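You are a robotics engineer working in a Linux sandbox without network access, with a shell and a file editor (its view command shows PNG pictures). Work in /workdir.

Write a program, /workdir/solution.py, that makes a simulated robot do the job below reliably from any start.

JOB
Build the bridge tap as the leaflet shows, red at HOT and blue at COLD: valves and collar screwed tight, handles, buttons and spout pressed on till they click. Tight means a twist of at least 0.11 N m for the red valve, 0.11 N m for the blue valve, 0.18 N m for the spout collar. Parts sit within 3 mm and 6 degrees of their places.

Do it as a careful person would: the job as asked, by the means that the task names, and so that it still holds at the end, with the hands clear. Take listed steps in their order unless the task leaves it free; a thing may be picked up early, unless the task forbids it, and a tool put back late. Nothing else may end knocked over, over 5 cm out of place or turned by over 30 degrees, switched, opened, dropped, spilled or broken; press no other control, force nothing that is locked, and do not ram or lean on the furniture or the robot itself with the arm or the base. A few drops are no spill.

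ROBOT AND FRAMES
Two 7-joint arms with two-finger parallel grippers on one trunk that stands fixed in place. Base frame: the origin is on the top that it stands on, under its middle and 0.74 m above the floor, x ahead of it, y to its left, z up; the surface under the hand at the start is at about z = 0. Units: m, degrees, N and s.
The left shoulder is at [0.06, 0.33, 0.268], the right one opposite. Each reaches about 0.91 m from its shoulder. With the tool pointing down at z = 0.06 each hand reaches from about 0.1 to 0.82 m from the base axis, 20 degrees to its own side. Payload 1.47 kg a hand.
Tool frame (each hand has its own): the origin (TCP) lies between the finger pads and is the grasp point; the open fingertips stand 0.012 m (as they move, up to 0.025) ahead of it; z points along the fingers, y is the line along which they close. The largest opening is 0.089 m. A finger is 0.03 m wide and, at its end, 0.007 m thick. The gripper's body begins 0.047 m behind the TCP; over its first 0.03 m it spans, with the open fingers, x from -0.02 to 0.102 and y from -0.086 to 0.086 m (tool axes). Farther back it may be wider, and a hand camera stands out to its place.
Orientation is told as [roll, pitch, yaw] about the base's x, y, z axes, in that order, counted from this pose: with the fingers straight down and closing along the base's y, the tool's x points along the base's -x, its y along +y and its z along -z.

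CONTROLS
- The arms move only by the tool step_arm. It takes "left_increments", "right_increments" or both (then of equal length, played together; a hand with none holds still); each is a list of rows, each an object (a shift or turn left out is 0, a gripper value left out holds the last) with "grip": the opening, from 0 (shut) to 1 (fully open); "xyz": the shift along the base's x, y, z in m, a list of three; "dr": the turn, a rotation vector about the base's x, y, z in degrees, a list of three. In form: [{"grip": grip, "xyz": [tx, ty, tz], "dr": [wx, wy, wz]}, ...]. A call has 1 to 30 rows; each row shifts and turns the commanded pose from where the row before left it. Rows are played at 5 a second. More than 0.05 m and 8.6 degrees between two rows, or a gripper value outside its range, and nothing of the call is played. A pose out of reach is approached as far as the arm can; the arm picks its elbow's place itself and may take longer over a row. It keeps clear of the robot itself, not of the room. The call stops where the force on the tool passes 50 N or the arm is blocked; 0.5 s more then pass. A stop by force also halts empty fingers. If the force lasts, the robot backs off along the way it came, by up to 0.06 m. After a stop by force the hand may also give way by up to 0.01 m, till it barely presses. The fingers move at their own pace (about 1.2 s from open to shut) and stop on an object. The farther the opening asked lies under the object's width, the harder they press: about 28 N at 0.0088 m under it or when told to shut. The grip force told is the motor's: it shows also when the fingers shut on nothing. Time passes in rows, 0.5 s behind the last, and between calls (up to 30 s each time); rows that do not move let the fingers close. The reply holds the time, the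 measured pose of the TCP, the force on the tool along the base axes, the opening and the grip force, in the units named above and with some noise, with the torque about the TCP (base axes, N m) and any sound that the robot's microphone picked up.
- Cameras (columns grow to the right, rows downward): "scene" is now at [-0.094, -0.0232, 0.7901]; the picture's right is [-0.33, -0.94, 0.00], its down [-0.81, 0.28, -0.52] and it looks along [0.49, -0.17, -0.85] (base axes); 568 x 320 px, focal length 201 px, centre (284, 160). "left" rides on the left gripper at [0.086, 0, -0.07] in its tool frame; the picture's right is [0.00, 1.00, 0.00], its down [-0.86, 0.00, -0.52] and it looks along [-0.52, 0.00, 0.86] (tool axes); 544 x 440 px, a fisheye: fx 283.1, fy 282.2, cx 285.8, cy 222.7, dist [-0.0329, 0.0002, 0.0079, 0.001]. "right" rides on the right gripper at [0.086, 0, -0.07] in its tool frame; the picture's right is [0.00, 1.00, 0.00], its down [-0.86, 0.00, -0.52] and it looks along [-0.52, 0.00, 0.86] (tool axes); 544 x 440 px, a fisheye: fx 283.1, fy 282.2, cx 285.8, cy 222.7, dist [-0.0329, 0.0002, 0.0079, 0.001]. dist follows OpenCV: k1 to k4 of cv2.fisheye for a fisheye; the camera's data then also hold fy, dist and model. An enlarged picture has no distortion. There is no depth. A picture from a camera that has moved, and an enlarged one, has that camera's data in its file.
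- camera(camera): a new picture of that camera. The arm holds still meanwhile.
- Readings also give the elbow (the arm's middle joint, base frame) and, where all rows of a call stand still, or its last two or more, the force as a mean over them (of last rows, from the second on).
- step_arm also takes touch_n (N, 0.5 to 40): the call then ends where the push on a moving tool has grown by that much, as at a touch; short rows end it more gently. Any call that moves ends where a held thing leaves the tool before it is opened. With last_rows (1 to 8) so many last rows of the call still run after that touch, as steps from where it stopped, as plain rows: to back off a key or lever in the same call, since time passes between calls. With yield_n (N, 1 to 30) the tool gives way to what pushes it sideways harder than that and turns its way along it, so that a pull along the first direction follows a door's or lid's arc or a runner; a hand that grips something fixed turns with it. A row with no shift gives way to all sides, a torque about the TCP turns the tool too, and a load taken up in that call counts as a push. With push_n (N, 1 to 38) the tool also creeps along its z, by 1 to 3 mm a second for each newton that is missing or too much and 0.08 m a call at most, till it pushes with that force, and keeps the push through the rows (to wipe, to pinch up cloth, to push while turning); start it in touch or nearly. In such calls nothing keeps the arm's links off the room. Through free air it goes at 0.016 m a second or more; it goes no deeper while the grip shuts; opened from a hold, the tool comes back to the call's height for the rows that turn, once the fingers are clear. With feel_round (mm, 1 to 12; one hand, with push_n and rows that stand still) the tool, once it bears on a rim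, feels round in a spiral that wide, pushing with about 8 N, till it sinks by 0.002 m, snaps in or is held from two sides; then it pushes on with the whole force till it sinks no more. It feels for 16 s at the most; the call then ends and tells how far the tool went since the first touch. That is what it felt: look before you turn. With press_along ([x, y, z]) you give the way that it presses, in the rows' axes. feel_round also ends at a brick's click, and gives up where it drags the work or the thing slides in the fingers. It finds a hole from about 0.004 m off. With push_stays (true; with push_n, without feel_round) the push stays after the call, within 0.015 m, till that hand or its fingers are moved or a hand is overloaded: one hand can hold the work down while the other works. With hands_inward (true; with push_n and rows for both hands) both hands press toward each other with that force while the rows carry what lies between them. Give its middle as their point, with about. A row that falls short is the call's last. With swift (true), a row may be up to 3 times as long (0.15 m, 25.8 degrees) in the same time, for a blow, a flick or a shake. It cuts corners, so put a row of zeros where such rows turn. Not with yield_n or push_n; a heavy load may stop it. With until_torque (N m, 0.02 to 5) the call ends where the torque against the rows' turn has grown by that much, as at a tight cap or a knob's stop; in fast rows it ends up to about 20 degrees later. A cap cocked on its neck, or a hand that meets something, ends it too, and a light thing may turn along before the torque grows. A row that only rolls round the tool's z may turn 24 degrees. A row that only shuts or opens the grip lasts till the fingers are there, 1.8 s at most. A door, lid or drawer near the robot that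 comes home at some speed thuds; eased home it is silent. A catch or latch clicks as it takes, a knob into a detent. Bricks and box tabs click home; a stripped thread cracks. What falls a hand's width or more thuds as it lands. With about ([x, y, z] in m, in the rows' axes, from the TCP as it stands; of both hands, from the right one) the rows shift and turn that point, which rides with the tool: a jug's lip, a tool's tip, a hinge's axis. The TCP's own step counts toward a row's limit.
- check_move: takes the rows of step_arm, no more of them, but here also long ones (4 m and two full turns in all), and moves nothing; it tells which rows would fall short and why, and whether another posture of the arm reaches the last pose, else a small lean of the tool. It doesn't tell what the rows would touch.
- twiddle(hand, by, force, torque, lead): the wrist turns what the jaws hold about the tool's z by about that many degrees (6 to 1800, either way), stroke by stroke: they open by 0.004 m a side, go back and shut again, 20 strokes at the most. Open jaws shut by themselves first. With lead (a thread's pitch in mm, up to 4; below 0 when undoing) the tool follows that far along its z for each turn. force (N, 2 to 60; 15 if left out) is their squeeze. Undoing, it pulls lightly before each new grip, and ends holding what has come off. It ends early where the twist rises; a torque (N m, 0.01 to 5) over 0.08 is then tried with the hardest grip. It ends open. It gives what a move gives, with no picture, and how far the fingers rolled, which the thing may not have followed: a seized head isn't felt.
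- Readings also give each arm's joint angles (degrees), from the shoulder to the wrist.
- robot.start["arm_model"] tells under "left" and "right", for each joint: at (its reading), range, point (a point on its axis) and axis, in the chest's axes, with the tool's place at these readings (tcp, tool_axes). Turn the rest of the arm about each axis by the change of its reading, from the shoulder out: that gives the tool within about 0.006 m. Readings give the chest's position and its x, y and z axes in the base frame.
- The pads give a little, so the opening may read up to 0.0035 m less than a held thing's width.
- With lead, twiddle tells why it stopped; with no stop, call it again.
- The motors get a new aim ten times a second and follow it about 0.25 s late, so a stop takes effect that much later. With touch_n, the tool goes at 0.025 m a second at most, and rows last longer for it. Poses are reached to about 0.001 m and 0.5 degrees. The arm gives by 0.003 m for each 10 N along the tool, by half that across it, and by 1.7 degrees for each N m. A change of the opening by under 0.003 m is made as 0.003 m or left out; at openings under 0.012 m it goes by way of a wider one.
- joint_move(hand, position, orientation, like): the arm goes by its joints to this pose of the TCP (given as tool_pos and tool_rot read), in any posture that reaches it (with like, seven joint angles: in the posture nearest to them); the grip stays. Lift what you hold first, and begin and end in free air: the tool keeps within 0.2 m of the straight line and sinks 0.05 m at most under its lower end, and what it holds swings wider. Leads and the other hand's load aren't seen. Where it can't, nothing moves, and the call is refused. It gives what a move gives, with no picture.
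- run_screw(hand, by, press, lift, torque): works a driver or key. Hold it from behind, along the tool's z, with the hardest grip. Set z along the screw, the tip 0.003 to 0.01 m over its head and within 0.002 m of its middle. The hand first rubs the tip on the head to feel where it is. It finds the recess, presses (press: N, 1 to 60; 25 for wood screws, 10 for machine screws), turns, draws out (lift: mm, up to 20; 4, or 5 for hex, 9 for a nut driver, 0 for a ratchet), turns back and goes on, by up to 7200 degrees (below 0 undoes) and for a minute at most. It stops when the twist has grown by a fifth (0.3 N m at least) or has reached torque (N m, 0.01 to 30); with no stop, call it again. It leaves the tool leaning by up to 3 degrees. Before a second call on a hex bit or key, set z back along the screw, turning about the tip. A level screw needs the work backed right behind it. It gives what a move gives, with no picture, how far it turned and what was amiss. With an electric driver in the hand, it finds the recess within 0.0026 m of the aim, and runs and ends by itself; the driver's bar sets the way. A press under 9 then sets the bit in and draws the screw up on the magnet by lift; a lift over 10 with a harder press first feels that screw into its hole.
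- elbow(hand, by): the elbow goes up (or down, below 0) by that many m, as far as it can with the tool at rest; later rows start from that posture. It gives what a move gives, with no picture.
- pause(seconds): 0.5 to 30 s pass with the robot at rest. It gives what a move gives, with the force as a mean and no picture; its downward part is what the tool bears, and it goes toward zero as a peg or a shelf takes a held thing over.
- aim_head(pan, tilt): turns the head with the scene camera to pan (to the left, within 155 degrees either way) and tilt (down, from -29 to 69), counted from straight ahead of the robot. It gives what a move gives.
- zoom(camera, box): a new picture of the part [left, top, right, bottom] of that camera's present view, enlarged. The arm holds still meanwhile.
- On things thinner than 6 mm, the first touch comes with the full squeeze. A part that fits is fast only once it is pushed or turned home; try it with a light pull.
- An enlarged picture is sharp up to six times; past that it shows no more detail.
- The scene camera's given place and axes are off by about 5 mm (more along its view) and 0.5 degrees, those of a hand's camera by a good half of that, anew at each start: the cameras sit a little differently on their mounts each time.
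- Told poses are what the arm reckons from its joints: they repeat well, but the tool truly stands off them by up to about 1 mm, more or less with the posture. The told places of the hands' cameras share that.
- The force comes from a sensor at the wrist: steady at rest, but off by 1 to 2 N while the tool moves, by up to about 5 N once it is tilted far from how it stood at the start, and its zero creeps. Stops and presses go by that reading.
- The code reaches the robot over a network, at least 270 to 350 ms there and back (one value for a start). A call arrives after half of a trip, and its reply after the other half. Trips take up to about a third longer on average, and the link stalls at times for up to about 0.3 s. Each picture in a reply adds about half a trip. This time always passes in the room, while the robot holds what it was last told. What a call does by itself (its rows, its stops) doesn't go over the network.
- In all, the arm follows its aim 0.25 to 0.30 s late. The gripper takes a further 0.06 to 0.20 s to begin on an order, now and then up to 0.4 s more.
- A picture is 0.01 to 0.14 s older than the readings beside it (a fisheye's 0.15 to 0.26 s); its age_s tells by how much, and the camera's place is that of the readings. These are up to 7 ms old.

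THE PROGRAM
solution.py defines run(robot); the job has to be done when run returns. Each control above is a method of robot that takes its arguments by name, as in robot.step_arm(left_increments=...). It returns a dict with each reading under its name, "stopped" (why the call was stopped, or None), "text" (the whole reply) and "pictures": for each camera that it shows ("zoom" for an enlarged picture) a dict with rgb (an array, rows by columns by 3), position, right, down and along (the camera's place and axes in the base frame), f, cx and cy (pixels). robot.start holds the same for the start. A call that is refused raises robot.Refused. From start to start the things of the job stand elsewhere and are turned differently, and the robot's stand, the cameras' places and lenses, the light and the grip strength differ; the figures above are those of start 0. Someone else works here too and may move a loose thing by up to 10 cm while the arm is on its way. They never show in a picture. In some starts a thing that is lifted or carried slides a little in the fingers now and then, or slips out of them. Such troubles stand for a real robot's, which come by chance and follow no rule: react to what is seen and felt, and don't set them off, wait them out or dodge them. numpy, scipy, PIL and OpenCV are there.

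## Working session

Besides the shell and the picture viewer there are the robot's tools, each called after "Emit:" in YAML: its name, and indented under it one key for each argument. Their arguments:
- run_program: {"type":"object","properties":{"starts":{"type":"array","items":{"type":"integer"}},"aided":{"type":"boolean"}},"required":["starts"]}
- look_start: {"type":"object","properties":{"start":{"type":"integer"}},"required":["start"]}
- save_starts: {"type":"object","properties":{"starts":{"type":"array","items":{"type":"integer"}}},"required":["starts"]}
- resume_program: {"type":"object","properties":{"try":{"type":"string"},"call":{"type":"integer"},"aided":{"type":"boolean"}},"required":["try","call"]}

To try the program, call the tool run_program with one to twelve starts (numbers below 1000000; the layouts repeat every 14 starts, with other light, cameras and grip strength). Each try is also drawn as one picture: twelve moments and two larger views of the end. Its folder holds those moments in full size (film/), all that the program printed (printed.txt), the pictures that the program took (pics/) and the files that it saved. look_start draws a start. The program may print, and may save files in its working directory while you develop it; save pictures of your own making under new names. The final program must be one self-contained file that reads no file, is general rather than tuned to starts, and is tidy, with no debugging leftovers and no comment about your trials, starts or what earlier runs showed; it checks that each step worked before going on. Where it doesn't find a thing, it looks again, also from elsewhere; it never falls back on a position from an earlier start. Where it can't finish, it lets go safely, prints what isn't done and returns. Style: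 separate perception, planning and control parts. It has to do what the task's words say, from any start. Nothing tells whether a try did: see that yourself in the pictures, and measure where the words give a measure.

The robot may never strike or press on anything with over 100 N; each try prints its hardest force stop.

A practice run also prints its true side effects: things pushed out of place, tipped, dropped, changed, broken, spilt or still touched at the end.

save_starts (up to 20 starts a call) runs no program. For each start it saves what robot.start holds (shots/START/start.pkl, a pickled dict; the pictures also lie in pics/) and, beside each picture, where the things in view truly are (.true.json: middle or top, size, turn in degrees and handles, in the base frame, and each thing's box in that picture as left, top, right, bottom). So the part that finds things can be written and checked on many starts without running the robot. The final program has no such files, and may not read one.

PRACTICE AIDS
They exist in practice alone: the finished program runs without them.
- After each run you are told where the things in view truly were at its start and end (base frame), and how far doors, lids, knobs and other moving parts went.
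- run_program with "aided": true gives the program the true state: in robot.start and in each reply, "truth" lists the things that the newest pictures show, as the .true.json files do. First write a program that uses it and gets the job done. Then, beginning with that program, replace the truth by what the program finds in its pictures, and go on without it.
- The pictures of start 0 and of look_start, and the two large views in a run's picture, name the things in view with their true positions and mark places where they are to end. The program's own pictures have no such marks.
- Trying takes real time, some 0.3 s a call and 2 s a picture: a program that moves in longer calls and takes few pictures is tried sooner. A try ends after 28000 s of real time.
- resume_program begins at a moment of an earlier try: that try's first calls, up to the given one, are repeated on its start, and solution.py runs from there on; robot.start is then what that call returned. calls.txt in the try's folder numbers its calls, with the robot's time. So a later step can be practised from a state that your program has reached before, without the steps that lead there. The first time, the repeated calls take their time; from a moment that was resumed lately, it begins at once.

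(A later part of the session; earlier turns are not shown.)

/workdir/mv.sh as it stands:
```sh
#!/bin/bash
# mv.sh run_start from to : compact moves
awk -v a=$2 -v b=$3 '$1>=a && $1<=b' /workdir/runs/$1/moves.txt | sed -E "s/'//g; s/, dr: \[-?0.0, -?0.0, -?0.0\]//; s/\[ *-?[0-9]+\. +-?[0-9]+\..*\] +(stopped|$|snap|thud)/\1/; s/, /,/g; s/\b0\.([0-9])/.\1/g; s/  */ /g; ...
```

```bash
cd /workdir && awk '$1>=330 && $1<=470 || $1>=1020 && $1<=1130 || $1>=1540' runs/030_start30/out.txt | sed "s/  */ /g;s/'//g;s/, /,/g" | cut -c1-170
```

```text
 337.6 held 29 [0.1 0.2 0.5][-0.0 -0.5 0.0] 0.76
 337.6 picked gap 0.0647 27.2
 346.9 held 30 [-0.1 -0.0 0.1][-0.1 0.1 0.0] 0.73
 368.0 view 31 0.9s blue valve 1.68,red button 1.81,blue button 1.81 | missing 
 368.0 plan [375.0 -158.2 12.0] tilt 91 right direct cost 2.0 gap 39.8 lean 1/90 1.3s
 376.7 view 32 0.6s blue valve 1.71 | missing 
 376.7 again [-0.6 0.3 -0.6][-0.0 -1.3 -0.1]
 385.0 stopped 207 stopped in row 5 (right hand): the held thing left the tool; the commanded pose is now the measured one
 385.0 TROUBLE the blue valve slipped out of the fingers [do,bring,pick,glide,move,play,checked] call 207
 399.6 align 33 [0.1 -1.0] -> [230.5 -339.8] yaw 0.03 rise -0.2 share 0.73
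 399.6 on_seat 33 None 0.17 0.76
 409.3 view 34 0.8s blue valve 1.70,red button 1.83,blue button 1.80 | missing 
 415.1 view 35 0.9s cross handle 1.52,blue valve 1.67,red button 1.79,blue button 1.82 | missing 
 415.1 plan [375.6 -154.4 12.0] tilt 92 left direct cost 2.4 gap 39.8 lean 2/90 1.0s
 434.3 view 36 0.8s blue valve 1.68 | missing 
 434.3 again [-0.8 1.4 -0.8][0.3 -1.5 -0.5]
 443.2 held 37 [-1.1 -0.0 0.5][0.4 -0.0 -0.0] 0.75
 443.2 picked gap 0.0277 27.9
 455.7 held 38 [0.5 -0.0 -0.2][-0.0 0.4 0.0] 0.73
 455.7 align 38 [-0.4 0.1] -> [230.1 -339.6] yaw 0.02 rise -0.2 share 0.68
 457.7 held 39 [0.1 0.0 -0.1][-0.1 0.0 -0.0] 0.73
 457.7 align 39 [0.2 -0.0] -> [230.2 -339.7] yaw 0.02 rise 0.0 share 0.70
 461.9 lower l steps 0 foot [230.0 -340.1 106.7] off [0.4 0.3 -1.3] F [ 0.2 -0.4 -0.2]
1027.8 heard snap F [-0.7,3.4,20.1]
1029.3 pressed from z [207.9] by [-0.1 -0.2 -1.3]
1030.8 align 80 [-0.2 0.1] -> [230.4 -159.0] yaw 0.06 rise -0.6 share 0.64
1030.8 on_seat 80 [-0.0 -0.0 0.0][0.1 -0.1 -0.0] 0.80 0.21
1030.8 ===== blue index button at COLD call 618
1037.8 view 81 0.8s valve block 1.83,blue button 1.83 | missing 
1037.8 plan [280.1 -16.5 7.8] tilt 0 left direct cost 1.9 gap 31.0 lean 15/15 7.0s
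1053.9 view 82 0.5s blue button 1.87 | missing 
1053.9 again [0.9 -1.4 0.0][0.0 0.0 0.0]
1062.4 held 83 [0.1 -0.1 0.1][-0.0 -1.1 0.0] 0.73
1062.4 picked gap 0.0188 28.2
1062.4 TROUBLE the blue index button cannot be set down as it is held [do,bring,insert,carry] call 632
1065.0 held 84 [-1.8 0.1 1.4][-0.0 -2.0 0.0] 0.66
1069.2 held 85 [0.4 0.0 -0.3][-0.0 0.2 0.0] 0.64
1104.9 align 86 [0.1 -1.2] -> [230.7 -340.2] yaw 0.08 rise -0.4 share 0.71
1104.9 on_seat 86 None 0.18 0.66
1112.3 view 87 0.7s blue button 1.82 | missing 
1112.3 plan [356.8 -58.1 7.8] tilt 0 right direct cost 2.1 gap 31.0 lean 0/0 5.2s
1128.8 view 88 0.7s blue button 1.86 | missing 
1128.8 again [-0.5 -1.0 0.0][0.0 0.0 0.0]
1544.4 view 116 0.3s spout 1.52 | missing 
1544.4 plan [319.4 -666.5 93.0] tilt 0 right direct cost 1.7 gap 34.0 lean 15/15 2.4s
1557.8 view 117 0.3s | missing 
1557.8 NOT THERE
1566.0 view 118 0.4s spout 1.53 | missing 
1566.0 plan [319.9 -667.0 92.1] tilt 1 right direct cost 1.5 gap 34.0 lean 14/15 2.6s
1574.3 stopped 911 stopped in row 1 (right hand): the held thing left the tool; the commanded pose is now the measured one
1574.3 TROUBLE the right arm was stopped: stopped in row 1 (right hand): the held thing left the tool; the commanded pose is now the measured one [do,bring,send,travel,fo
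1575.8 stopped 912 stopped in row 2 (right hand): the held thing left the tool; the commanded pose is now the measured one
1588.7 align 119 [0.2 -0.4] -> [231.2 -250.6] yaw 0.07 rise -0.4 share 0.62
1588.7 on_seat 119 None 0.17 0.71
1598.9 view 120 0.5s spout 1.63 | missing 
1598.9 plan [321.7 -669.7 91.3] tilt 3 right direct cost 1.6 gap 34.0 lean 13/15 6.4s
1615.4 stopped 928 stopped in row 1 (right hand): the held thing left the tool; the commanded pose is now the measured one
1615.4 TROUBLE the right arm was stopped: stopped in row 1 (right hand): the held thing left the tool; the commanded pose is now the measured one [do,bring,send,travel,fo
1628.1 align 121 [0.3 0.4] -> [231.5 -250.2] yaw 0.06 rise -0.5 share 0.71
1628.1 on_seat 121 None 0.20 0.72
1638.3 view 122 0.6s spout 1.62 | missing 
1638.3 plan [322.2 -671.4 91.2] tilt 3 right direct cost 1.5 gap 34.0 lean 12/15 27.8s
1677.0 view 123 1.4s spout 1.48 | missing 
1677.0 again [1.5 -2.1 -0.2][-2.0 -1.0 3.5]
1686.3 held 124 [2.5 -0.9 -2.1][0.5 1.7 -0.1] 0.91
1686.3 picked gap 0.0221 27.4
1695.1 held 125 [-0.1 0.1 0.4][-0.0 0.2 -0.0] 0.89
1695.1 align 125 [-0.9 -0.2] -> [230.6 -250.4] yaw 0.06 rise -0.5 share 0.80
1696.9 held 126 [0.2 0.1 -0.0][-0.0 0.3 0.0] 0.84
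1696.9 align 126 [-0.2 0.0] -> [230.4 -250.4] yaw 0.06 rise -0.0 share 0.80
1702.8 lower r steps 0 foot [230.6 -250.1 117.2] off [-0.2 -0.3 0.7] F [-0.5 -0.5 1.8]
1721.8 NO CLICK from z [213.9] by [1.1 0.5 -7.1]
1729.9 align 127 [-0.1 -0.1] -> [230.3 -250.5] yaw 0.06 rise 0.2 share 0.74
1729.9 on_seat 127 [-0.0 -0.0 -0.3][-0.3 -0.5 -5.7] 0.62 0.20
1729.9 TROUBLE neither hand can get to the work [do,press,hover,visit] call 979
1742.4 align 128 [0.6 -0.5] -> [230.8 -251.0] yaw 0.05 rise 0.3 share 0.65
1742.4 on_seat 128 [-0.0 -0.0 -2.0][-0.2 -0.4 -18.7] 0.48 0.15 0.52
1742.4 TROUBLE neither hand can get to the work [do,press,hover,visit] call 986
1766.3 align 129 [0.3 0.2] -> [231.1 -250.7] yaw 0.05 rise 0.2 share 0.78
1766.3 on_seat 129 [-0.1 0.1 2.6][0.2 -0.4 -10.8] 0.35 0.09 0.29
1766.3 TROUBLE neither hand can get to the work [do,press,hover,visit] call 992
1790.2 align 130 [-0.2 0.2] -> [231.0 -250.6] yaw 0.04 rise 0.1 share 0.81
1790.2 on_seat 130 [-0.1 0.1 2.7][-0.1 0.0 -10.8] 0.34 0.08 0.33
1790.2 TROUBLE neither hand can get to the work [do,press,hover,visit] call 998
1814.2 align 131 [-0.2 -0.1] -> [230.8 -250.6] yaw 0.05 rise -0.5 share 0.73
1814.2 on_seat 131 [-0.0 -0.0 -0.7][0.1 -0.0 -8.9] 0.42 0.10 0.38
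1814.2 TROUBLE neither hand can get to the work [do,press,hover,visit] call 1004
1814.2 Traceback (most recent call last):
 File "solution.py",line 2543,in do
 self.press()
 ~~~~~~~~~~^^
 File "solution.py",line 2748,in press
 hand,tool = self.hover(summit,self.kind.height + 0.003,range(0,360,30),0)
 ~~~~~~~~~~^^^^^^^^^^^^^^^^^^^^^^^^^^^^^^^^^^^^^^^^^^^^^^^^^^^^^^^^
 File "solution.py",line 2657,in hover
 hand,chain = self.crew.visit([[raised(T,HOVER),T] for T in tools],gap)
 ~~~~~~~~~~~~~~~^^^^^^^^^^^^^^^^^^^^^^^^^^^^^^^^^^^^^^^^^^^^^
 File "solution.py",line 2228,in visit
 raise NoWay("neither hand can get to the work")
<run_path>.NoWay: neither hand can get to the work
During handling of the above exception,another exception occurred:
Traceback (most recent call last):
 File "solution.py",line 2883,in run
 try: _run(robot)
 ~~~~^^^^^^^
 File "solution.py",line 2766,in run
 Step(Porter(crew),todo[0]).do()
 ~~~~~~~~~~~~~~~~~~~~~~~~~~~~~~^^
 File "solution.py",line 2789,in <lambda>
 new = lambda *a,**k: f(old,*a,**k)
 ~^^^^^^^^^^^^^^
 File "solution.py",line 2837,in _
 def _(old,f): _D[world] = f.world; _D[seat] = f.seat; _log(=====,f.seat.name,call,_D[n]); return old(f)
 ~~~^^^
 File "solution.py",line 2547,in do
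 self.porter.recover()
 ~~~~~~~~~~~~~~~~~~~^^
 File "solution.py",line 2789,in <lambda>
 new = lambda *a,**k: f(old,*a,**k)
 ~^^^^^^^^^^^^^^
 File "solution.py",line 2879,in _
 if _D[troubles] > 8: raise SystemError(too many troubles)
 ^^^^^^^^^^^^^^^^^^^^^^^^^^^^^^^^^^^^^^
SystemError: too many troubles
1814.2 END troubles 9 MB 619 cpu 296
```

```bash
cd /workdir && W=260 ./mv.sh 030_start30 900 930; W=200 ./mv.sh 030_start30 955 980; python3 rp.py 030_start30 116 117 120 127 128 129
```

```text
900 1556.4 step r (1,{}) | [.2854,-.6068,.1585] [-.1,-14.7,-60.2] lag [-.3 .2 .2][.0 -.1 .1] F [-.6,.3,.5] M [.0,-.06,.01] .0165 1.1 
901 1557.8 step r (1,{grip: .3829}) | [.2854,-.6068,.1585] [-.1,-14.7,-60.2] lag [-.3 .2 .2][.0 -.1 .1] F [-.2,-.3,-.7] M [.02,-.05,.01] .0344 .0 
903 1560.1 step r (1,{grip: .1802}) | [.2854,-.6068,.1585] [-.1,-14.7,-60.2] lag [-.3 .2 .2][.0 -.1 .1] F [-.4,-.2,-.3] M [.03,-.07,.02] .0168 .4 
904 1561.5 join r 
905 1563.2 join r 
906 1565.0 join r 
907 1566.0 step r (1,{}) | [.2217,-.668,.2782] [-.1,31.0,-179.8] lag [-.3 .3 -.4][.1 .1 .3] F [-.1,-.2,-.1] M [.03,-.02,.0] .0165 .0 
909 1572.0 join r 
910 1573.2 join r 
911 1574.3 step r (1,{}) | [.2859,-.6087,.1584] [.1,-13.7,-60.4] lag [-.4 -.3 -.3][-.2 .0 -.1] F [-.2,-.5,-.3] M [.05,-.05,.02] .0232 1.2 ROW 1 (right: the held thing left the tool; the commanded pose is now the measured one
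912 1575.8 step l (5,{}) | [.3886,.5609,.3979] [-.1,2.0,-145.2] lag [-.3 .1 -.2][.1 .1 -.2] F [.5,.8,.0] M [-.12,.08,.01] .0308 .1 ROW 2 (right: the held thing left the tool; the commanded pose is now the measured one
913 1577.6 step l (5,{}) | [.3886,.5609,.3979] [-.1,2.0,-145.2] lag [-.3 .1 -.2][.1 .1 -.2] F [.4,.8,-.2] M [-.12,.07,.01] .0308 .1 
914 1579.5 step r (5,{}) | [.2861,-.6081,.1599] [.2,-13.9,-60.4] lag [-.2 .3 1.2][-.3 -.2 -.0] F [.0,-.2,-.5] M [.01,-.02,.01] .0165 .2 
915 1582.5 step r (11,{xyz: [-.0003,.0005,.0046],dr: [-.0265,-.0151,-.0045]}) {touch_n: 15} | [.2829,-.6026,.211] [.2,-14.0,-60.4] lag [-.1 .3 1.5][-.1 -.0 -.0] F [-.4,-.1,-.7] M [.0,-.09,.02] .0165 .0 
916 1584.4 join r 
917 1586.0 join r 
918 1587.0 step r (1,{}) | [.2308,-.2498,.3905] [.2,-.2,-45.5] lag [-.2 .4 -.2][-.0 -.3 -.3] F [-.4,-.3,-.7] M [.04,-.07,-.01] .0165 .0 
919 1588.7 step r (1,{grip: .5631}) | [.2308,-.2499,.3905] [.2,-.2,-45.0] lag [-.2 .3 -.2][-.0 -.3 .2] F [-.3,-.5,-.7] M [.08,-.07,-.01] .0504 .2 
921 1591.8 step r (1,{grip: .1802}) | [.2308,-.2498,.3904] [.2,-.2,-45.0] lag [-.2 .4 -.3][-.0 -.3 .2] F [-.1,-.1,-.8] M [.01,-.03,.0] .0165 .0 
922 1594.9 join r 
923 1597.8 join r 
924 1598.9 step r (1,{}) | [.3656,-.591,.2776] [.2,31.0,89.9] lag [-.1 -.1 -.1][.1 .2 -.2] F [-.6,-.6,-.2] M [.08,-.09,.03] .0165 .0 
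926 1609.6 join r 
927 1613.8 join r 
928 1615.4 step r (1,{}) | [.2866,-.6128,.1595] [.7,-12.7,-59.3] lag [-.4 -.2 .4][-.2 .1 .1] F [-.5,.0,-.1] M [.02,-.1,.02] .0179 .0 ROW 1 (right: the held thing left the tool; the commanded pose is now the measured one
929 1617.2 step l (5,{}) | [.3886,.5609,.3979] [-.1,2.0,-145.2] lag [-.3 .1 -.2][.1 .1 -.2] F [.5,.7,-.1] M [-.1,.08,.01] .0308 .1 
930 1619.1 step r (5,{}) | [.2866,-.6127,.1596] [.7,-12.7,-59.3] lag [-.4 -.1 .5][-.2 .1 .1] F [-1.0,.5,.7] M [.05,-.11,.03] .016 2.7 
955 1695.1 step r (3,{xyz: [.0,.0,-.004]}) {touch_n: 7} | [.2445,-.2501,.2632] [.3,-16.8,-180.0] lag [-.2 .2 .0][.0 .0 -.1] F [-.1,-.5,-2.6] M [.06,-.12,-.01] .0221 28.3 
957 1696.9 step r (1,{xyz: [-.0005,-.0001,-.0096],dr: [.041,.1717,-.0147]}) | [.2439,-.2506,.2537] [.3,-16.8,-180.0] lag [-.3 -.2 .2][-.0 -.1 -.1] F [-.2,-.3,-2.8] M [.03,-.11,-.02] .0221 27.8 
959 1698.7 step r (1,{xyz: [.0002,.0001,.0004],dr: [.0295,.3382,-.0073]}) | [.2437,-.2504,.2541] [.1,-17.1,-179.9] lag [-.7 -.1 .2][.1 -.2 -.1] F [-.6,-.9,-2.5] M [.13,-.19,-.05] .0221 27.8 
960 1702.8 step r (15,{xyz: [.0,.0,-.0028]}) {touch_n: 3} | [.2443,-.2503,.2139] [.1,-17.1,-179.9] lag [-.1 .0 2.3][.1 -.2 -.1] F [-.1,-.4,-.7] M [.07,-.06,-.03] .0221 28.2 ROW 15 (right:  changed by 
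961 1704.3 step r (3,{xyz: [.0001,.0001,-.003]}) | [.2446,-.2502,.2138] [.1,-17.3,-179.9] lag [.1 .1 2.9][.1 .0 -.1] F [-1.6,-.8,4.1] M [.04,.07,-.02] .0221 27.7 
962 1705.8 step r (3,{xyz: [-.0001,.0,-.003]}) | [.2453,-.2501,.2137] [.3,-17.9,-179.9] lag [1.0 .2 5.8][-.1 .6 -.0] F [-3.9,-1.1,11.6] M [-.09,.32,.01] .0221 28.0 
963 1707.2 step r (3,{xyz: [-.0005,-.0,-.0015]}) | [.2452,-.2502,.2137] [.2,-17.8,-179.9] lag [1.3 .1 7.3][.0 .5 -.0] F [-3.7,-1.4,15.9] M [-.04,.36,-.01] .0221 28.0 
964 1708.7 step r (3,{xyz: [-.0004,-.0001,-.0015]}) | [.2453,-.2501,.2136] [.2,-17.9,-179.9] lag [1.9 .3 8.7][.0 .6 -.0] F [-4.4,-1.2,18.2] M [-.08,.41,.01] .0221 27.8 
965 1710.1 step r (3,{xyz: [-.0005,-.0,-.0015]}) | [.2452,-.2499,.2136] [.3,-17.8,-179.9] lag [2.3 .5 10.2][-.1 .5 -.0] F [-3.6,-2.7,20.3] M [-.11,.41,.0] .0221 27.7 
966 1711.6 step r (3,{xyz: [-.0004,-.0003,-.0015]}) | [.2453,-.2501,.2135] [.1,-17.8,-179.9] lag [2.8 .5 11.6][.1 .5 -.1] F [-3.9,-1.6,24.4] M [-.09,.5,.01] .0221 27.8 
967 1713.1 step r (3,{xyz: [-.0005,-.0001,-.0015]}) | [.2456,-.2501,.2134] [.1,-17.8,-179.9] lag [3.6 .6 13.0][.1 .5 -.1] F [-4.1,-1.4,26.7] M [-.1,.57,.0] .0221 27.5 
968 1714.6 step r (3,{xyz: [-.0005,-.0001,-.0015]}) | [.2463,-.2498,.2125] [.0,-17.5,-179.9] lag [4.8 1.0 13.6][.2 .2 -.1] F [-2.6,-1.2,29.0] M [-.05,.47,-.01] .0221 27.9 
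969 1716.0 step r (3,{xyz: [-.0003,-.0,-.0015]}) | [.246,-.2497,.2116] [.1,-17.4,-179.9] lag [4.8 1.2 14.2][.1 .1 -.1] F [-2.1,-2.0,29.2] M [-.12,.38,.01] .0221 27.6 
970 1717.5 step r (3,{xyz: [-.0002,-.0002,-.0015]}) | [.2458,-.2497,.2101] [.1,-17.4,-179.9] lag [4.8 1.3 14.2][.1 .1 -.1] F [-1.7,-2.4,29.2] M [-.06,.41,-.01] .0221 27.8 
971 1718.9 step r (3,{xyz: [-.0002,-.0002,-.0015]}) | [.2454,-.2499,.2081] [.0,-17.5,-179.9] lag [4.5 1.3 13.7][.2 .2 -.1] F [-2.4,-1.3,28.8] M [-.04,.48,.0] .0221 28.2 
972 1720.3 step r (3,{xyz: [-.0003,-.0001,-.0015]}) | [.2454,-.2498,.2065] [.1,-17.4,-179.9] lag [4.8 1.5 13.6][.1 .1 -.1] F [-1.6,-1.8,29.1] M [-.1,.44,.01] .0221 28.1 
973 1721.8 step r (3,{xyz: [.0048,.0015,.0136]}) | [.2454,-.2498,.2068] [.2,-17.4,-179.9] lag [.0 .0 .3][.0 .1 -.0] F [-.9,-.6,.4] M [.08,-.09,-.02] .0221 27.9 
974 1723.7 step r (2,{grip: .2489}) | [.2453,-.2498,.2067] [.2,-17.4,-179.9] lag [-.1 .0 .2][.0 .1 -.0] F [-.2,-.4,-.9] M [.1,-.01,-.04] .0224 .3 
975 1724.9 step r (2,{grip: .2827}) | [.2453,-.2498,.2066] [.2,-17.4,-179.9] lag [-.1 .0 .1][.0 .1 -.0] F [.0,-.5,-1.1] M [.08,.02,-.03] .0252 .0 
976 1726.6 step r (2,{grip: .3829}) | [.2453,-.2498,.2066] [.2,-17.4,-179.9] lag [-.1 .0 .1][.0 .1 -.0] F [-.2,-1.0,-1.0] M [.14,.0,-.05] .0344 .0 
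977 1728.7 step r (6,{xyz: [.0006,.0,.0041]}) {touch_n: 7} | [.2492,-.2504,.2306] [.2,-17.4,-179.9] lag [.0 -.7 -.6][.0 .1 -.0] F [-.3,-.4,-1.5] M [.06,.01,-.02] .0344 .0 
978 1729.9 step r (2,{xyz: [.0019,.0,.0124]}) | [.2529,-.2495,.2563] [.1,-17.3,-179.9] lag [-.0 .2 .4][.1 .0 -.1] F [.1,-.9,-1.2] M [.13,.05,-.05] .0344 .0 
980 1733.0 step l (5,{}) | [.3886,.5609,.3979] [-.1,2.0,-145.2] lag [-.3 .1 -.2][.1 .1 -.2] F [.7,.7,-.1] M [-.09,.1,.0] .0308 .1 
```

View /workdir/m.png

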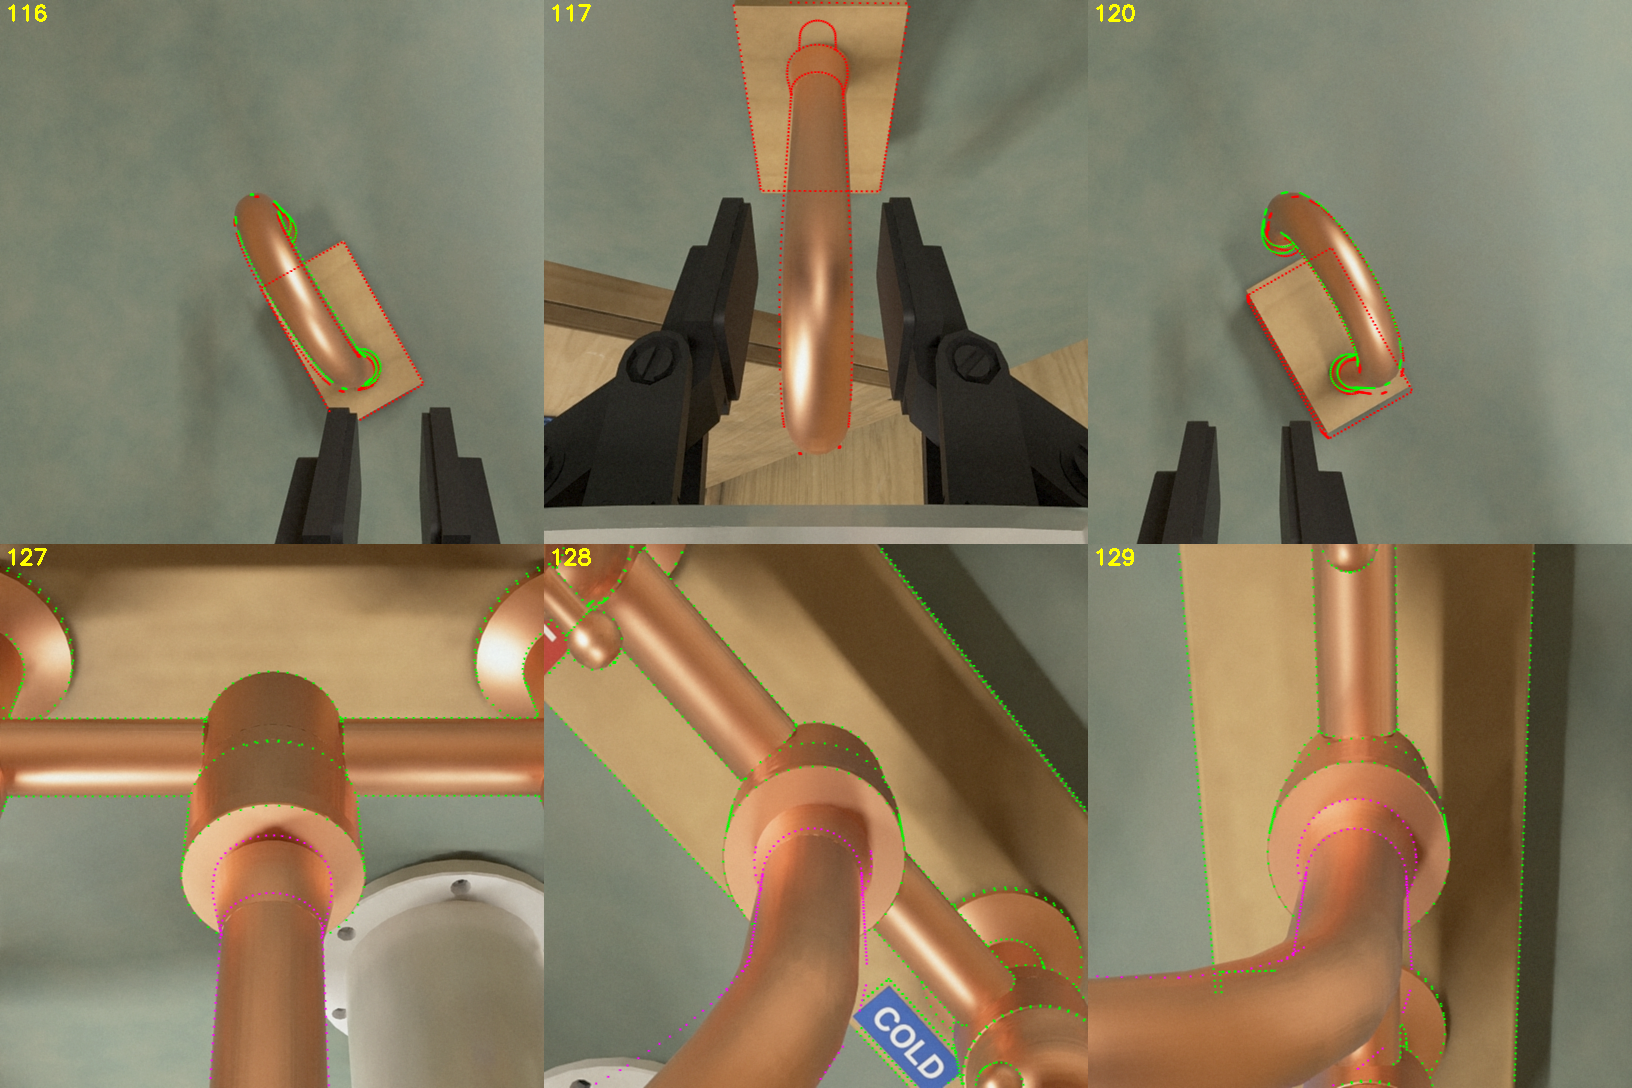

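```bash
cd /workdir && for d in runs/026_start* runs/030_start*; do echo -n "$(basename $d): "; awk '/=====/{k=$3" "$4} /heard snap/{printf "%s:%s ", substr(k,1,5), $NF} /NO CLICK/{printf "%s:NO ", substr(k,1,5)} END{print ""}' $d/out.txt | tr -d ']'; done; grep -E "tight after" runs/030_start30/out.txt; awk '$1>=1380' runs/030_start38/out.txt | sed "s/  */ /g;s/'//g;s/, /,/g" | cut -c1-150 | grep -v -E "held|view"
```

```text
026_start0: cross:21.4 cross:15.5 red i:11.0 blue :23.4 swan :26.4 
026_start1: cross:18.8 cross:20.6 red i:24.5 blue :20.5 swan :24.3 
026_start10: cross:24.6 cross:25.2 red i:22.7 blue :0.6 blue :NO blue :NO blue :NO blue :NO blue :NO blue :NO 
026_start11: cross:NO cross:31.8 cross:22.2 red i:20.0 blue :13.9 swan :19.5 
026_start2: cross:17.8 cross:21.3 red i:21.7 
026_start3: cross:23.4 cross:NO cross:25.7 red i:NO red i:NO red i:16.5 blue :24.4 
026_start4: cross:18.9 cross:NO cross:23.6 red i:NO red i:NO red i:18.9 blue :24.0 swan :27.4 
026_start5: cross:25.6 cross:22.8 red i:25.2 blue :18.2 swan :22.8 
026_start6: cross:26.1 cross:19.8 red i:25.8 blue :26.5 swan :NO 
026_start7: cross:NO cross:30.7 cross:NO cross:31.2 red i:15.1 blue :15.2 swan :27.5 
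026_start8: 
026_start9: 
030_start30: cross:23.0 cross:21.6 red i:20.1 blue :20.8 swan :NO 
030_start31: 
030_start32: cross:21.7 cross:22.6 red i:21.0 blue :NO blue :25.7 swan :21.5 
030_start33: cross:18.1 cross:21.9 red i:18.7 blue :22.9 swan :14.1 
030_start34: cross:17.0 cross:18.3 red i:19.8 blue :19.9 swan :27.6 
030_start35: cross:19.2 cross:NO cross:28.4 red i:12.4 blue :22.7 swan :23.4 
030_start36: cross:23.0 cross:16.5 red i:27.3 blue :25.9 swan :25.5 
030_start37: 
030_start38: cross:21.4 cross:NO cross:29.7 red i:28.8 blue :24.3 swan :NO swan :30.8 
030_start39: cross:NO cross:29.2 cross:NO cross:30.0 red i:16.5 blue :22.3 swan :20.6 
030_start40: cross:NO cross:31.2 cross:22.3 red i:26.6 blue :NO blue :NO 
030_start41: cross:17.9 cross:18.7 red i:16.8 blue :16.8 swan :23.6 
 282.0  tight after 1081 M [-0.06  0.02  0.42] F [ 1.9 -4.3  0. ] 0.0244 left
 600.0  tight after 1084 M [-0.11  0.26  0.68] F [ 0.9 -0.6  1. ] 0.0244 right
1532.0  tight after 1081 M [-0.09 -0.1   0.49] F [-4.6  2.2 -0.9] 0.0409 right
1386.3 align 114 [-1.6 -1.5] -> [228.8 -51.6] yaw -0.15 rise -0.0 share 0.66
1388.3 align 115 [-0.1 0.1] -> [228.7 -51.5] yaw -0.13 rise 0.2 share 0.71
1399.4 lower r steps 4 foot [229.9 -50.7 116.9] off [-1.2 -0.8 0.4] F [-0.5 -1.1 2.4]
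1420.0 NO CLICK from z [268.9] by [-1.5 0.7 -11.6]
1428.0 align 116 [0.1 0.1] -> [228.7 -51.4] yaw -0.11 rise 0.4 share 0.64
1428.0 on_seat 116 [0.0 0.0 2.1][0.1 -0.2 50.8] 0.59 0.17
1434.3 align 117 [0.4 -0.1] -> [229.1 -51.5] yaw -0.08 rise -0.5 share 0.67
1434.3 on_seat 117 [-0.0 -0.0 -3.0][-0.1 -0.6 1.6] 0.64 0.12
1434.3 TROUBLE the swan neck spout does not sit right [do,press,check] call 865
1443.9 align 118 [-0.3 0.3] -> [228.7 -51.2] yaw -0.05 rise -0.1 share 0.64
1443.9 on_seat 118 [-0.1 0.0 -2.9][0.1 -0.8 5.8] 0.70 0.17
1449.6 align 119 [0.2 -0.2] -> [229.0 -51.4] yaw -0.02 rise -0.6 share 0.69
1449.6 on_seat 119 [-0.1 -0.0 -2.8][0.1 -1.6 -0.3] 0.76 0.12
1470.7 heard snap F [1.8,-3.7,30.8]
1472.2 pressed from z [304.7] by [0.8 2.8 0.7]
1473.7 align 120 [0.1 -0.2] -> [229.1 -51.6] yaw 0.00 rise -0.7 share 0.63
1473.7 on_seat 120 [0.0 0.0 0.5][-0.0 0.1 -2.0] 0.72 0.12
1481.9 END troubles 2 MB 622 cpu 123
```

```bash
cd /workdir && W=190 ./mv.sh 030_start38 838 856 | cut -d' ' -f1,5-; echo; W=190 ./mv.sh 030_start38 874 892 | cut -d' ' -f1,5-
```

```text
838 (10,{xyz: [.0,.0,-.0028]}) {touch_n: 3} | [.2226,-.0514,.2931] [.3,-30.1,179.7] lag [.4 .0 25.9][.2 -.2 -.2] F [1.1,.7,-1.9] M [.15,-.12,.02] .0218 27.6 ROW 3 (right:  chan
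839 (9,{xyz: [.0,.0,-.0029]}) {touch_n: 3} | [.223,-.0512,.2877] [.3,-30.2,179.8] lag [.8 .2 20.5][.2 -.1 -.1] F [.9,.8,-2.0] M [.16,-.04,.02] .0218 28.1 ROW 4 (right:  changed
840 (7,{xyz: [.0,.0,-.0029]}) {touch_n: 3} | [.2228,-.0513,.2755] [.1,-30.1,179.9] lag [.6 .1 8.3][.3 -.2 -.1] F [.7,1.3,-1.8] M [.29,-.12,.01] .0218 28.3 ROW 7 (right:  change
841 (3,{xyz: [.0,.0,-.0028]}) {touch_n: 3} | [.223,-.051,.2689] [.3,-30.1,179.7] lag [.8 .4 1.7][.2 -.2 -.2] F [.8,.9,.5] M [.13,-.08,.02] .0218 27.7 ROW 3 (right:  changed by 
842 (3,{xyz: [.0001,.0002,-.003]}) | [.2231,-.0513,.2688] [.1,-30.2,179.8] lag [.8 -.0 2.9][.3 -.1 -.2] F [-.4,1.3,4.5] M [.13,-.04,.03] .0218 27.6 
843 (3,{xyz: [-.0001,.0002,-.003]}) | [.2232,-.0508,.2687] [.3,-30.2,179.8] lag [1.0 .3 5.8][.2 -.1 -.1] F [-1.0,.0,11.1] M [.02,.03,.01] .0218 28.0 
844 (3,{xyz: [-.0002,.0,-.0015]}) | [.2232,-.0505,.2687] [.2,-30.2,179.8] lag [1.2 .5 7.3][.2 -.1 -.1] F [-1.7,-.5,15.7] M [-.03,.07,.0] .0218 28.1 
845 (3,{xyz: [-.0003,-.0,-.0015]}) | [.2231,-.0501,.2685] [.3,-30.2,179.7] lag [1.4 1.0 8.6][.2 -.1 -.2] F [-2.6,-1.0,18.0] M [-.07,.09,-.01] .0218 28.1 
846 (3,{xyz: [-.0004,-.0001,-.0015]}) | [.2232,-.0502,.2685] [.1,-30.3,179.8] lag [1.9 1.0 10.1][.3 .0 -.2] F [-3.3,-.9,22.3] M [-.06,.18,-.01] .0218 28.0 
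847 (3,{xyz: [-.0005,-.0001,-.0015]}) | [.2228,-.0501,.2684] [.1,-30.1,179.8] lag [2.0 1.2 11.5][.3 -.2 -.2] F [-2.7,-1.1,24.0] M [-.08,.16,-.01] .0218 27.9 
848 (3,{xyz: [-.0004,-.0001,-.0015]}) | [.2227,-.0499,.2655] [-.1,-30.0,179.9] lag [2.3 1.5 10.1][.5 -.3 -.2] F [-1.7,-.3,22.3] M [.06,.08,.0] .0218 27.8 
849 (3,{xyz: [-.0003,-.0,-.0015]}) | [.2226,-.0498,.2654] [.0,-30.0,179.9] lag [2.5 1.6 11.5][.4 -.3 -.1] F [-1.9,-.8,24.3] M [.01,.07,-.01] .0218 27.7 
850 (3,{xyz: [-.0003,-.0001,-.0015]}) | [.2221,-.0494,.265] [-.1,-30.2,179.9] lag [2.3 2.1 12.6][.5 -.1 -.2] F [-3.2,-1.0,28.0] M [-.05,.2,.0] .0218 28.4 
851 (3,{xyz: [-.0005,-.0001,-.0015]}) | [.222,-.0499,.2623] [-.2,-30.0,180.0] lag [2.7 1.7 11.4][.6 -.3 -.1] F [-1.8,-.3,25.5] M [.03,.09,.0] .0218 27.7 
852 (3,{xyz: [-.0003,-.0,-.0015]}) | [.222,-.05,.2623] [-.3,-30.0,-180.0] lag [3.0 1.6 12.9][.7 -.3 -.2] F [-2.5,-.5,28.3] M [.02,.13,.0] .0218 28.2 
853 (3,{xyz: [-.0004,-.0,-.0015]}) | [.221,-.0498,.2619] [-.3,-29.9,-180.0] lag [2.4 1.9 14.0][.7 -.4 -.2] F [-2.9,-.7,29.4] M [.0,.1,-.01] .0218 27.7 
854 (3,{xyz: [-.0004,-.0001,-.0015]}) | [.2212,-.0501,.2568] [-.3,-29.9,180.0] lag [3.0 1.6 10.4][.7 -.4 -.2] F [-.9,.3,21.5] M [.12,-.02,.01] .0215 27.5 
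855 (3,{xyz: [.003,.0016,.0104]}) | [.2215,-.0503,.2573] [-.2,-30.1,180.0] lag [.3 -.2 .5][.6 -.2 -.1] F [.8,2.0,.5] M [.39,-.11,-.01] .0215 27.9 
856 (2,{grip: .2421}) | [.2216,-.05,.257] [.6,-30.3,179.7] lag [.4 .1 .2][-.1 .0 -.0] F [.4,-.4,.7] M [.09,.05,-.01] .0218 1.3 

874 (1,{}) | [.1789,-.0507,.36] [-.2,.0,179.8] lag [.2 .4 .1][.2 -.0 -.1] F [.5,-.6,-.4] M [.1,.07,.02] .0 22.8 
876 (3,{xyz: [.0001,-.0001,-.015]}) | [.1793,-.0512,.3152] [-.1,.0,179.8] lag [.3 .1 .3][.1 -.0 -.1] F [.3,.0,-.6] M [.01,.04,.02] .0 22.8 
877 (5,{xyz: [.0,.0,-.0026]}) {touch_n: 4} | [.1791,-.0504,.3047] [-.2,.0,179.8] lag [.1 .9 2.8][.2 -.0 -.1] F [.8,-.3,.5] M [.03,.11,.03] .0 22.5 ROW 5 (right:  changed by as 
878 (3,{xyz: [.0,.0,-.003]}) | [.1788,-.0508,.3045] [-.4,.0,179.8] lag [-.2 .5 2.8][.4 -.0 -.1] F [-.6,.1,4.6] M [.01,.15,.02] .0 22.3 
879 (3,{xyz: [-.0002,.0001,-.003]}) | [.1787,-.0499,.3043] [-.5,.0,179.9] lag [-.1 1.3 5.6][.5 -.0 -.0] F [-1.6,-.4,7.9] M [.06,.16,.02] .0 22.6 
880 (3,{xyz: [-.0003,.0,-.003]}) | [.1783,-.0494,.3037] [-.7,.0,179.9] lag [-.2 1.8 8.0][.7 -.0 -.0] F [-2.9,-.5,12.7] M [.05,.26,.0] .0 22.2 
881 (3,{xyz: [-.0005,.0,-.0015]}) | [.178,-.0492,.3035] [-.8,.0,179.9] lag [-.1 1.9 9.3][.8 -.0 -.0] F [-3.5,-.6,15.5] M [.07,.3,.0] .0 22.5 
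882 (3,{xyz: [-.0006,.0,-.0015]}) | [.1777,-.0487,.3035] [-.8,.1,180.0] lag [.2 2.4 10.8][.8 -.1 .1] F [-3.9,-.7,18.6] M [.13,.29,-.01] .0 21.5 
883 (3,{xyz: [-.0006,-.0,-.0015]}) | [.1774,-.0484,.3033] [-.9,.2,180.0] lag [.5 2.8 12.1][.9 -.2 .1] F [-2.2,-.2,19.9] M [.1,.31,.02] .0 21.8 
884 (3,{xyz: [-.0004,.0001,-.0015]}) | [.1771,-.0478,.3031] [-1.0,.2,179.9] lag [.6 3.3 13.4][1.0 -.2 -.0] F [-2.2,-.7,21.6] M [.12,.3,.01] .0 22.2 
885 (3,{xyz: [-.0004,-.0,-.0015]}) | [.1771,-.0473,.303] [-1.1,.2,179.9] lag [1.0 3.8 14.8][1.1 -.2 -.0] F [-2.7,-1.1,25.0] M [.08,.33,-.02] .0 22.3 
886 (3,{xyz: [-.0004,-.0001,-.0015]}) | [.1769,-.0473,.3029] [-1.2,.4,179.9] lag [1.2 3.9 16.2][1.2 -.4 -.0] F [-.4,-.6,25.8] M [.09,.28,.01] .0 21.9 
887 (3,{xyz: [-.0001,.0,-.0015]}) | [.1769,-.0473,.3029] [-1.3,.4,179.9] lag [1.3 3.9 17.7][1.3 -.4 -.0] F [-.5,-1.0,27.7] M [.1,.24,.0] .0 22.6 
888 (3,{xyz: [-.0001,-.0001,-.0015]}) | [.1782,-.0478,.3023] [-1.3,.6,179.9] lag [2.8 3.4 18.6][1.3 -.6 -.0] F [1.8,-3.7,30.8] M [.09,.19,.05] .0 22.3 snap 
889 (3,{xyz: [.0028,.0034,.0186]}) | [.1799,-.0476,.3054] [-.1,.2,179.8] lag [1.7 .2 3.1][.1 -.2 -.1] F [3.2,-.7,3.1] M [.08,.29,.0] .0 22.6 
890 (3,{xyz: [.0003,-.0012,.0192]}) | [.18,-.052,.3597] [.0,.0,179.8] lag [1.0 -.7 -.2][.0 -.0 -.1] F [.0,-.4,.0] M [.08,.0,.02] .0 22.7 
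892 
```

```bash
cd /workdir && cat > ctx.sh <<'E'
#!/bin/bash
# ctx.sh run regex before after : log lines around matches
grep -E -B${3:-6} -A${4:-2} "$2" runs/$1/out.txt | grep -v -E "REFUSED|heard thud" | sed "s/  */ /g;s/'//g;s/, /,/g;s/ | missing *$//;s/; the commanded.*//" | cut -c1-${W:-130}
E
chmod +x ctx.sh; for s in 33 37 39 40 41 32; do echo "== $s"; ./ctx.sh 030_start$s "not made out" 7 2; done
```

```text
== 33
 777.3 held 50 [-0.9 0.1 -0.4][-0.0 3.6 0.1] 0.35
 777.3 held 51 [-0.1 -0.0 0.1][-0.0 0.2 0.0] 0.52
 777.3 align 50 [-1.5 -1.2] -> [228.7 -241.4] yaw 0.06 rise 0.8 share 0.81
 781.4 held 52 [4.5 0.0 1.3][-0.0 -18.2 0.1] 0.58
 781.4 align 52 [0.0 -0.2] -> [228.7 -241.6] yaw 0.06 rise 1.0 share 0.76
 784.0 held 53 [2.4 -0.0 -3.7][-0.0 0.2 0.0] 0.47
 784.0 held 54 [2.0 -0.0 -3.1][-0.0 0.1 0.0] 0.48
 784.0 TROUBLE the valve shroud was not made out in the fingers [do,bring,insert,aim] call 357
 789.9 held 55 [2.3 -0.0 -3.6][-0.0 0.2 0.0] 0.48
 799.2 held 56 [0.9 0.1 -1.1][-0.0 -0.1 0.0] 0.46
--
1096.7 again [-0.4 -0.0 0.0][0.0 0.0 -0.1]
1108.6 held 76 [0.8 -0.0 -0.1][-0.0 -0.2 -0.1] 0.82
1108.6 picked gap 0.0444 27.3
1130.6 held 77 [-0.2 0.1 0.1][0.2 -1.1 -0.2] 0.40
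1130.6 held 78 [-0.2 0.1 0.1][0.2 -0.7 -0.2] 0.45
1130.6 TROUBLE the cross handle was not made out in the fingers [do,bring,insert,aim] call 514
1134.5 held 79 [-0.2 0.1 0.0][0.2 -1.1 -0.2] 0.43
1142.2 held 80 [-1.1 -0.0 0.0][0.1 -4.8 -0.1] 0.50
--
1399.3 plan [366.0 -55.3 11.0] tilt 0 left direct cost 0.7 gap 57.5 lean 0/0 0.3s
1424.0 view 99 0.6s cross handle 1.69 | missing [cross handle]
1424.0 again [-0.9 1.8 -0.0][-0.0 0.0 0.0]
1434.5 held 100 [-0.3 0.0 -0.5][-0.0 0.7 -0.0] 0.84
1434.5 picked gap 0.0444 26.9
1443.1 held 101 [-1.2 -0.1 1.6][-0.1 0.3 0.1] 0.39
1443.1 held 102 [-0.8 -0.1 1.4][-0.1 1.1 0.1] 0.41
1443.1 TROUBLE the cross handle was not made out in the fingers [do,bring,insert,aim] call 684
1447.9 held 103 [-0.8 -0.1 1.4][-0.2 1.2 0.1] 0.42
1456.3 held 104 [-0.9 -0.0 1.4][-0.2 0.9 0.2] 0.46
== 37
2522.3 plan [369.9 80.3 11.0] tilt 0 left direct cost 0.6 gap 57.5 lean 0/0 0.4s
2531.0 view 169 0.5s cross handle 1.62
2531.0 again [0.1 0.9 0.0][0.0 0.0 0.3]
2540.1 held 170 [-0.1 -0.0 0.3][-0.0 -0.1 0.1] 0.82
2540.1 picked gap 0.044 26.9
2548.4 held 171 [-0.5 0.0 0.2][0.3 -2.2 -0.2] 0.46
2548.4 held 172 [-0.1 0.2 0.4][0.2 0.4 -0.1] 0.42
2548.4 TROUBLE the cross handle was not made out in the fingers [do,bring,insert,aim] call 1295
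2548.4 Traceback (most recent call last):
 File "solution.py",line 2539,in do
--
 ~~~~~~~~~~^^^^^^^^^
 File "solution.py",line 2567,in bring
 return self.insert(hand,transfer)
 ~~~~~~~~~~~^^^^^^^^^^^^^^^^
 File "solution.py",line 2617,in insert
 rise = self.aim(hand,offset)
 File "solution.py",line 2599,in aim
 raise Trouble(f"the {self.kind.name} was not made out in the fingers")
<run_path>.Trouble: the cross handle was not made out in the fingers

During handling of the above exception,another exception occurred:
== 39
 925.2 again [-2.5 0.3 0.0][0.0 0.0 -0.4]
 935.4 held 65 [-0.5 0.0 0.1][-0.0 -0.1 -0.0] 0.83
 935.4 picked gap 0.0443 27.1
 952.0 held 66 [0.1 -0.0 0.1][-0.1 -0.4 0.0] 0.36
 952.0 held 67 [-0.0 -0.0 0.1][-0.2 -0.3 0.1] 0.42
 952.0 TROUBLE the cross handle was not made out in the fingers [do,bring,insert,aim] call 536
 957.7 held 68 [0.1 -0.1 0.2][-0.1 0.1 0.1] 0.38
--
1021.9 again [0.6 -1.1 0.0][0.0 0.0 -0.4]
1030.9 held 73 [-0.1 0.0 0.0][-0.1 0.5 0.0] 0.84
1030.9 picked gap 0.0443 26.8
1048.7 held 74 [-0.1 0.1 0.4][0.1 -0.5 -0.0] 0.43
1048.7 held 75 [-0.1 0.1 0.4][0.2 0.0 -0.1] 0.45
1048.7 TROUBLE the cross handle was not made out in the fingers [do,bring,insert,aim] call 598
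1054.4 held 76 [-0.1 0.0 0.4][0.2 -0.5 -0.1] 0.39
== 40
1167.7 held 84 [0.0 -0.0 0.1][0.1 0.3 -0.0] 0.89
1167.7 align 84 [0.5 -3.7] -> [231.2 -162.0] yaw -0.06 rise -1.4 share 0.68
1169.9 held 85 [0.0 -0.0 0.0][0.1 0.0 -0.0] 0.88
1169.9 align 85 [0.0 -0.1] -> [231.2 -162.1] yaw -0.06 rise -1.0 share 0.67
1194.7 STUCK r steps 15 foot [232.2 -160.9 152.7] off [-1.6 -0.1 1.7] F [-2.6 -0.8 2.8]
1197.9 held 86 [-2.4 -0.0 -4.9][0.0 -15.0 -0.0] 0.32
1197.9 held 87 [-2.2 0.0 -4.9][0.0 -14.7 -0.0] 0.33
1197.9 TROUBLE the cross handle was not made out in the fingers [do,bring,insert,aim] call 673
1203.2 held 88 [-2.3 0.0 -5.0][0.0 -14.9 -0.1] 0.38
1208.3 held 89 [-1.6 -0.0 -4.6][-0.0 -11.5 0.0] 0.33
== 41
1133.9 again [-0.7 -1.2 0.0][0.0 0.0 0.0]
1145.0 held 69 [0.1 -0.1 -0.3][0.1 -0.3 -0.1] 0.88
1145.0 picked gap 0.0441 26.9
1166.7 held 70 [0.5 -0.3 0.3][0.1 7.7 -0.0] 0.45
1166.7 held 71 [1.1 -0.2 0.0][0.1 8.8 -0.1] 0.42
1166.7 TROUBLE the cross handle was not made out in the fingers [do,bring,insert,aim] call 560
1174.4 held 72 [1.1 -0.2 0.0][0.1 8.8 -0.1] 0.42
== 32
1115.9 held 83 [-1.8 -0.0 1.5][0.0 -6.6 0.0] 0.50
1115.9 picked gap 0.0196 28.4
1127.2 held 84 [-1.5 -0.0 1.5][-0.0 0.1 0.0] 0.49
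1127.2 held 85 [-1.4 -0.0 1.5][0.0 -0.2 0.0] 0.54
1127.2 align 84 [-0.7 1.1] -> [229.9 -139.5] yaw -0.07 rise 0.0 share 0.60
1131.8 held 86 [0.3 0.0 -0.1][-0.0 0.6 -0.0] 0.45
1131.8 held 87 [0.4 -0.0 -0.2][-0.0 0.7 -0.0] 0.47
1131.8 TROUBLE the blue index button was not made out in the fingers [do,bring,insert,aim] call 570
1142.5 held 88 [0.0 -0.1 0.0][0.0 -0.0 0.0] 0.59
1150.4 held 89 [0.0 0.0 -0.1][-0.0 0.2 -0.0] 0.56
```

```bash
cd /workdir && python3 rp.py 030_start33 76 77 101 030_start39 66 030_start40 85 86 030_start41 70 030_start33 52 030_start32 86 && python3 - <<'E'
import cv2
im=cv2.imread('/workdir/m.png'); cv2.imwrite('/workdir/m.png',cv2.resize(im,None,fx=0.85,fy=0.85,interpolation=cv2.INTER_AREA))
E
```

```text
(no output)
```

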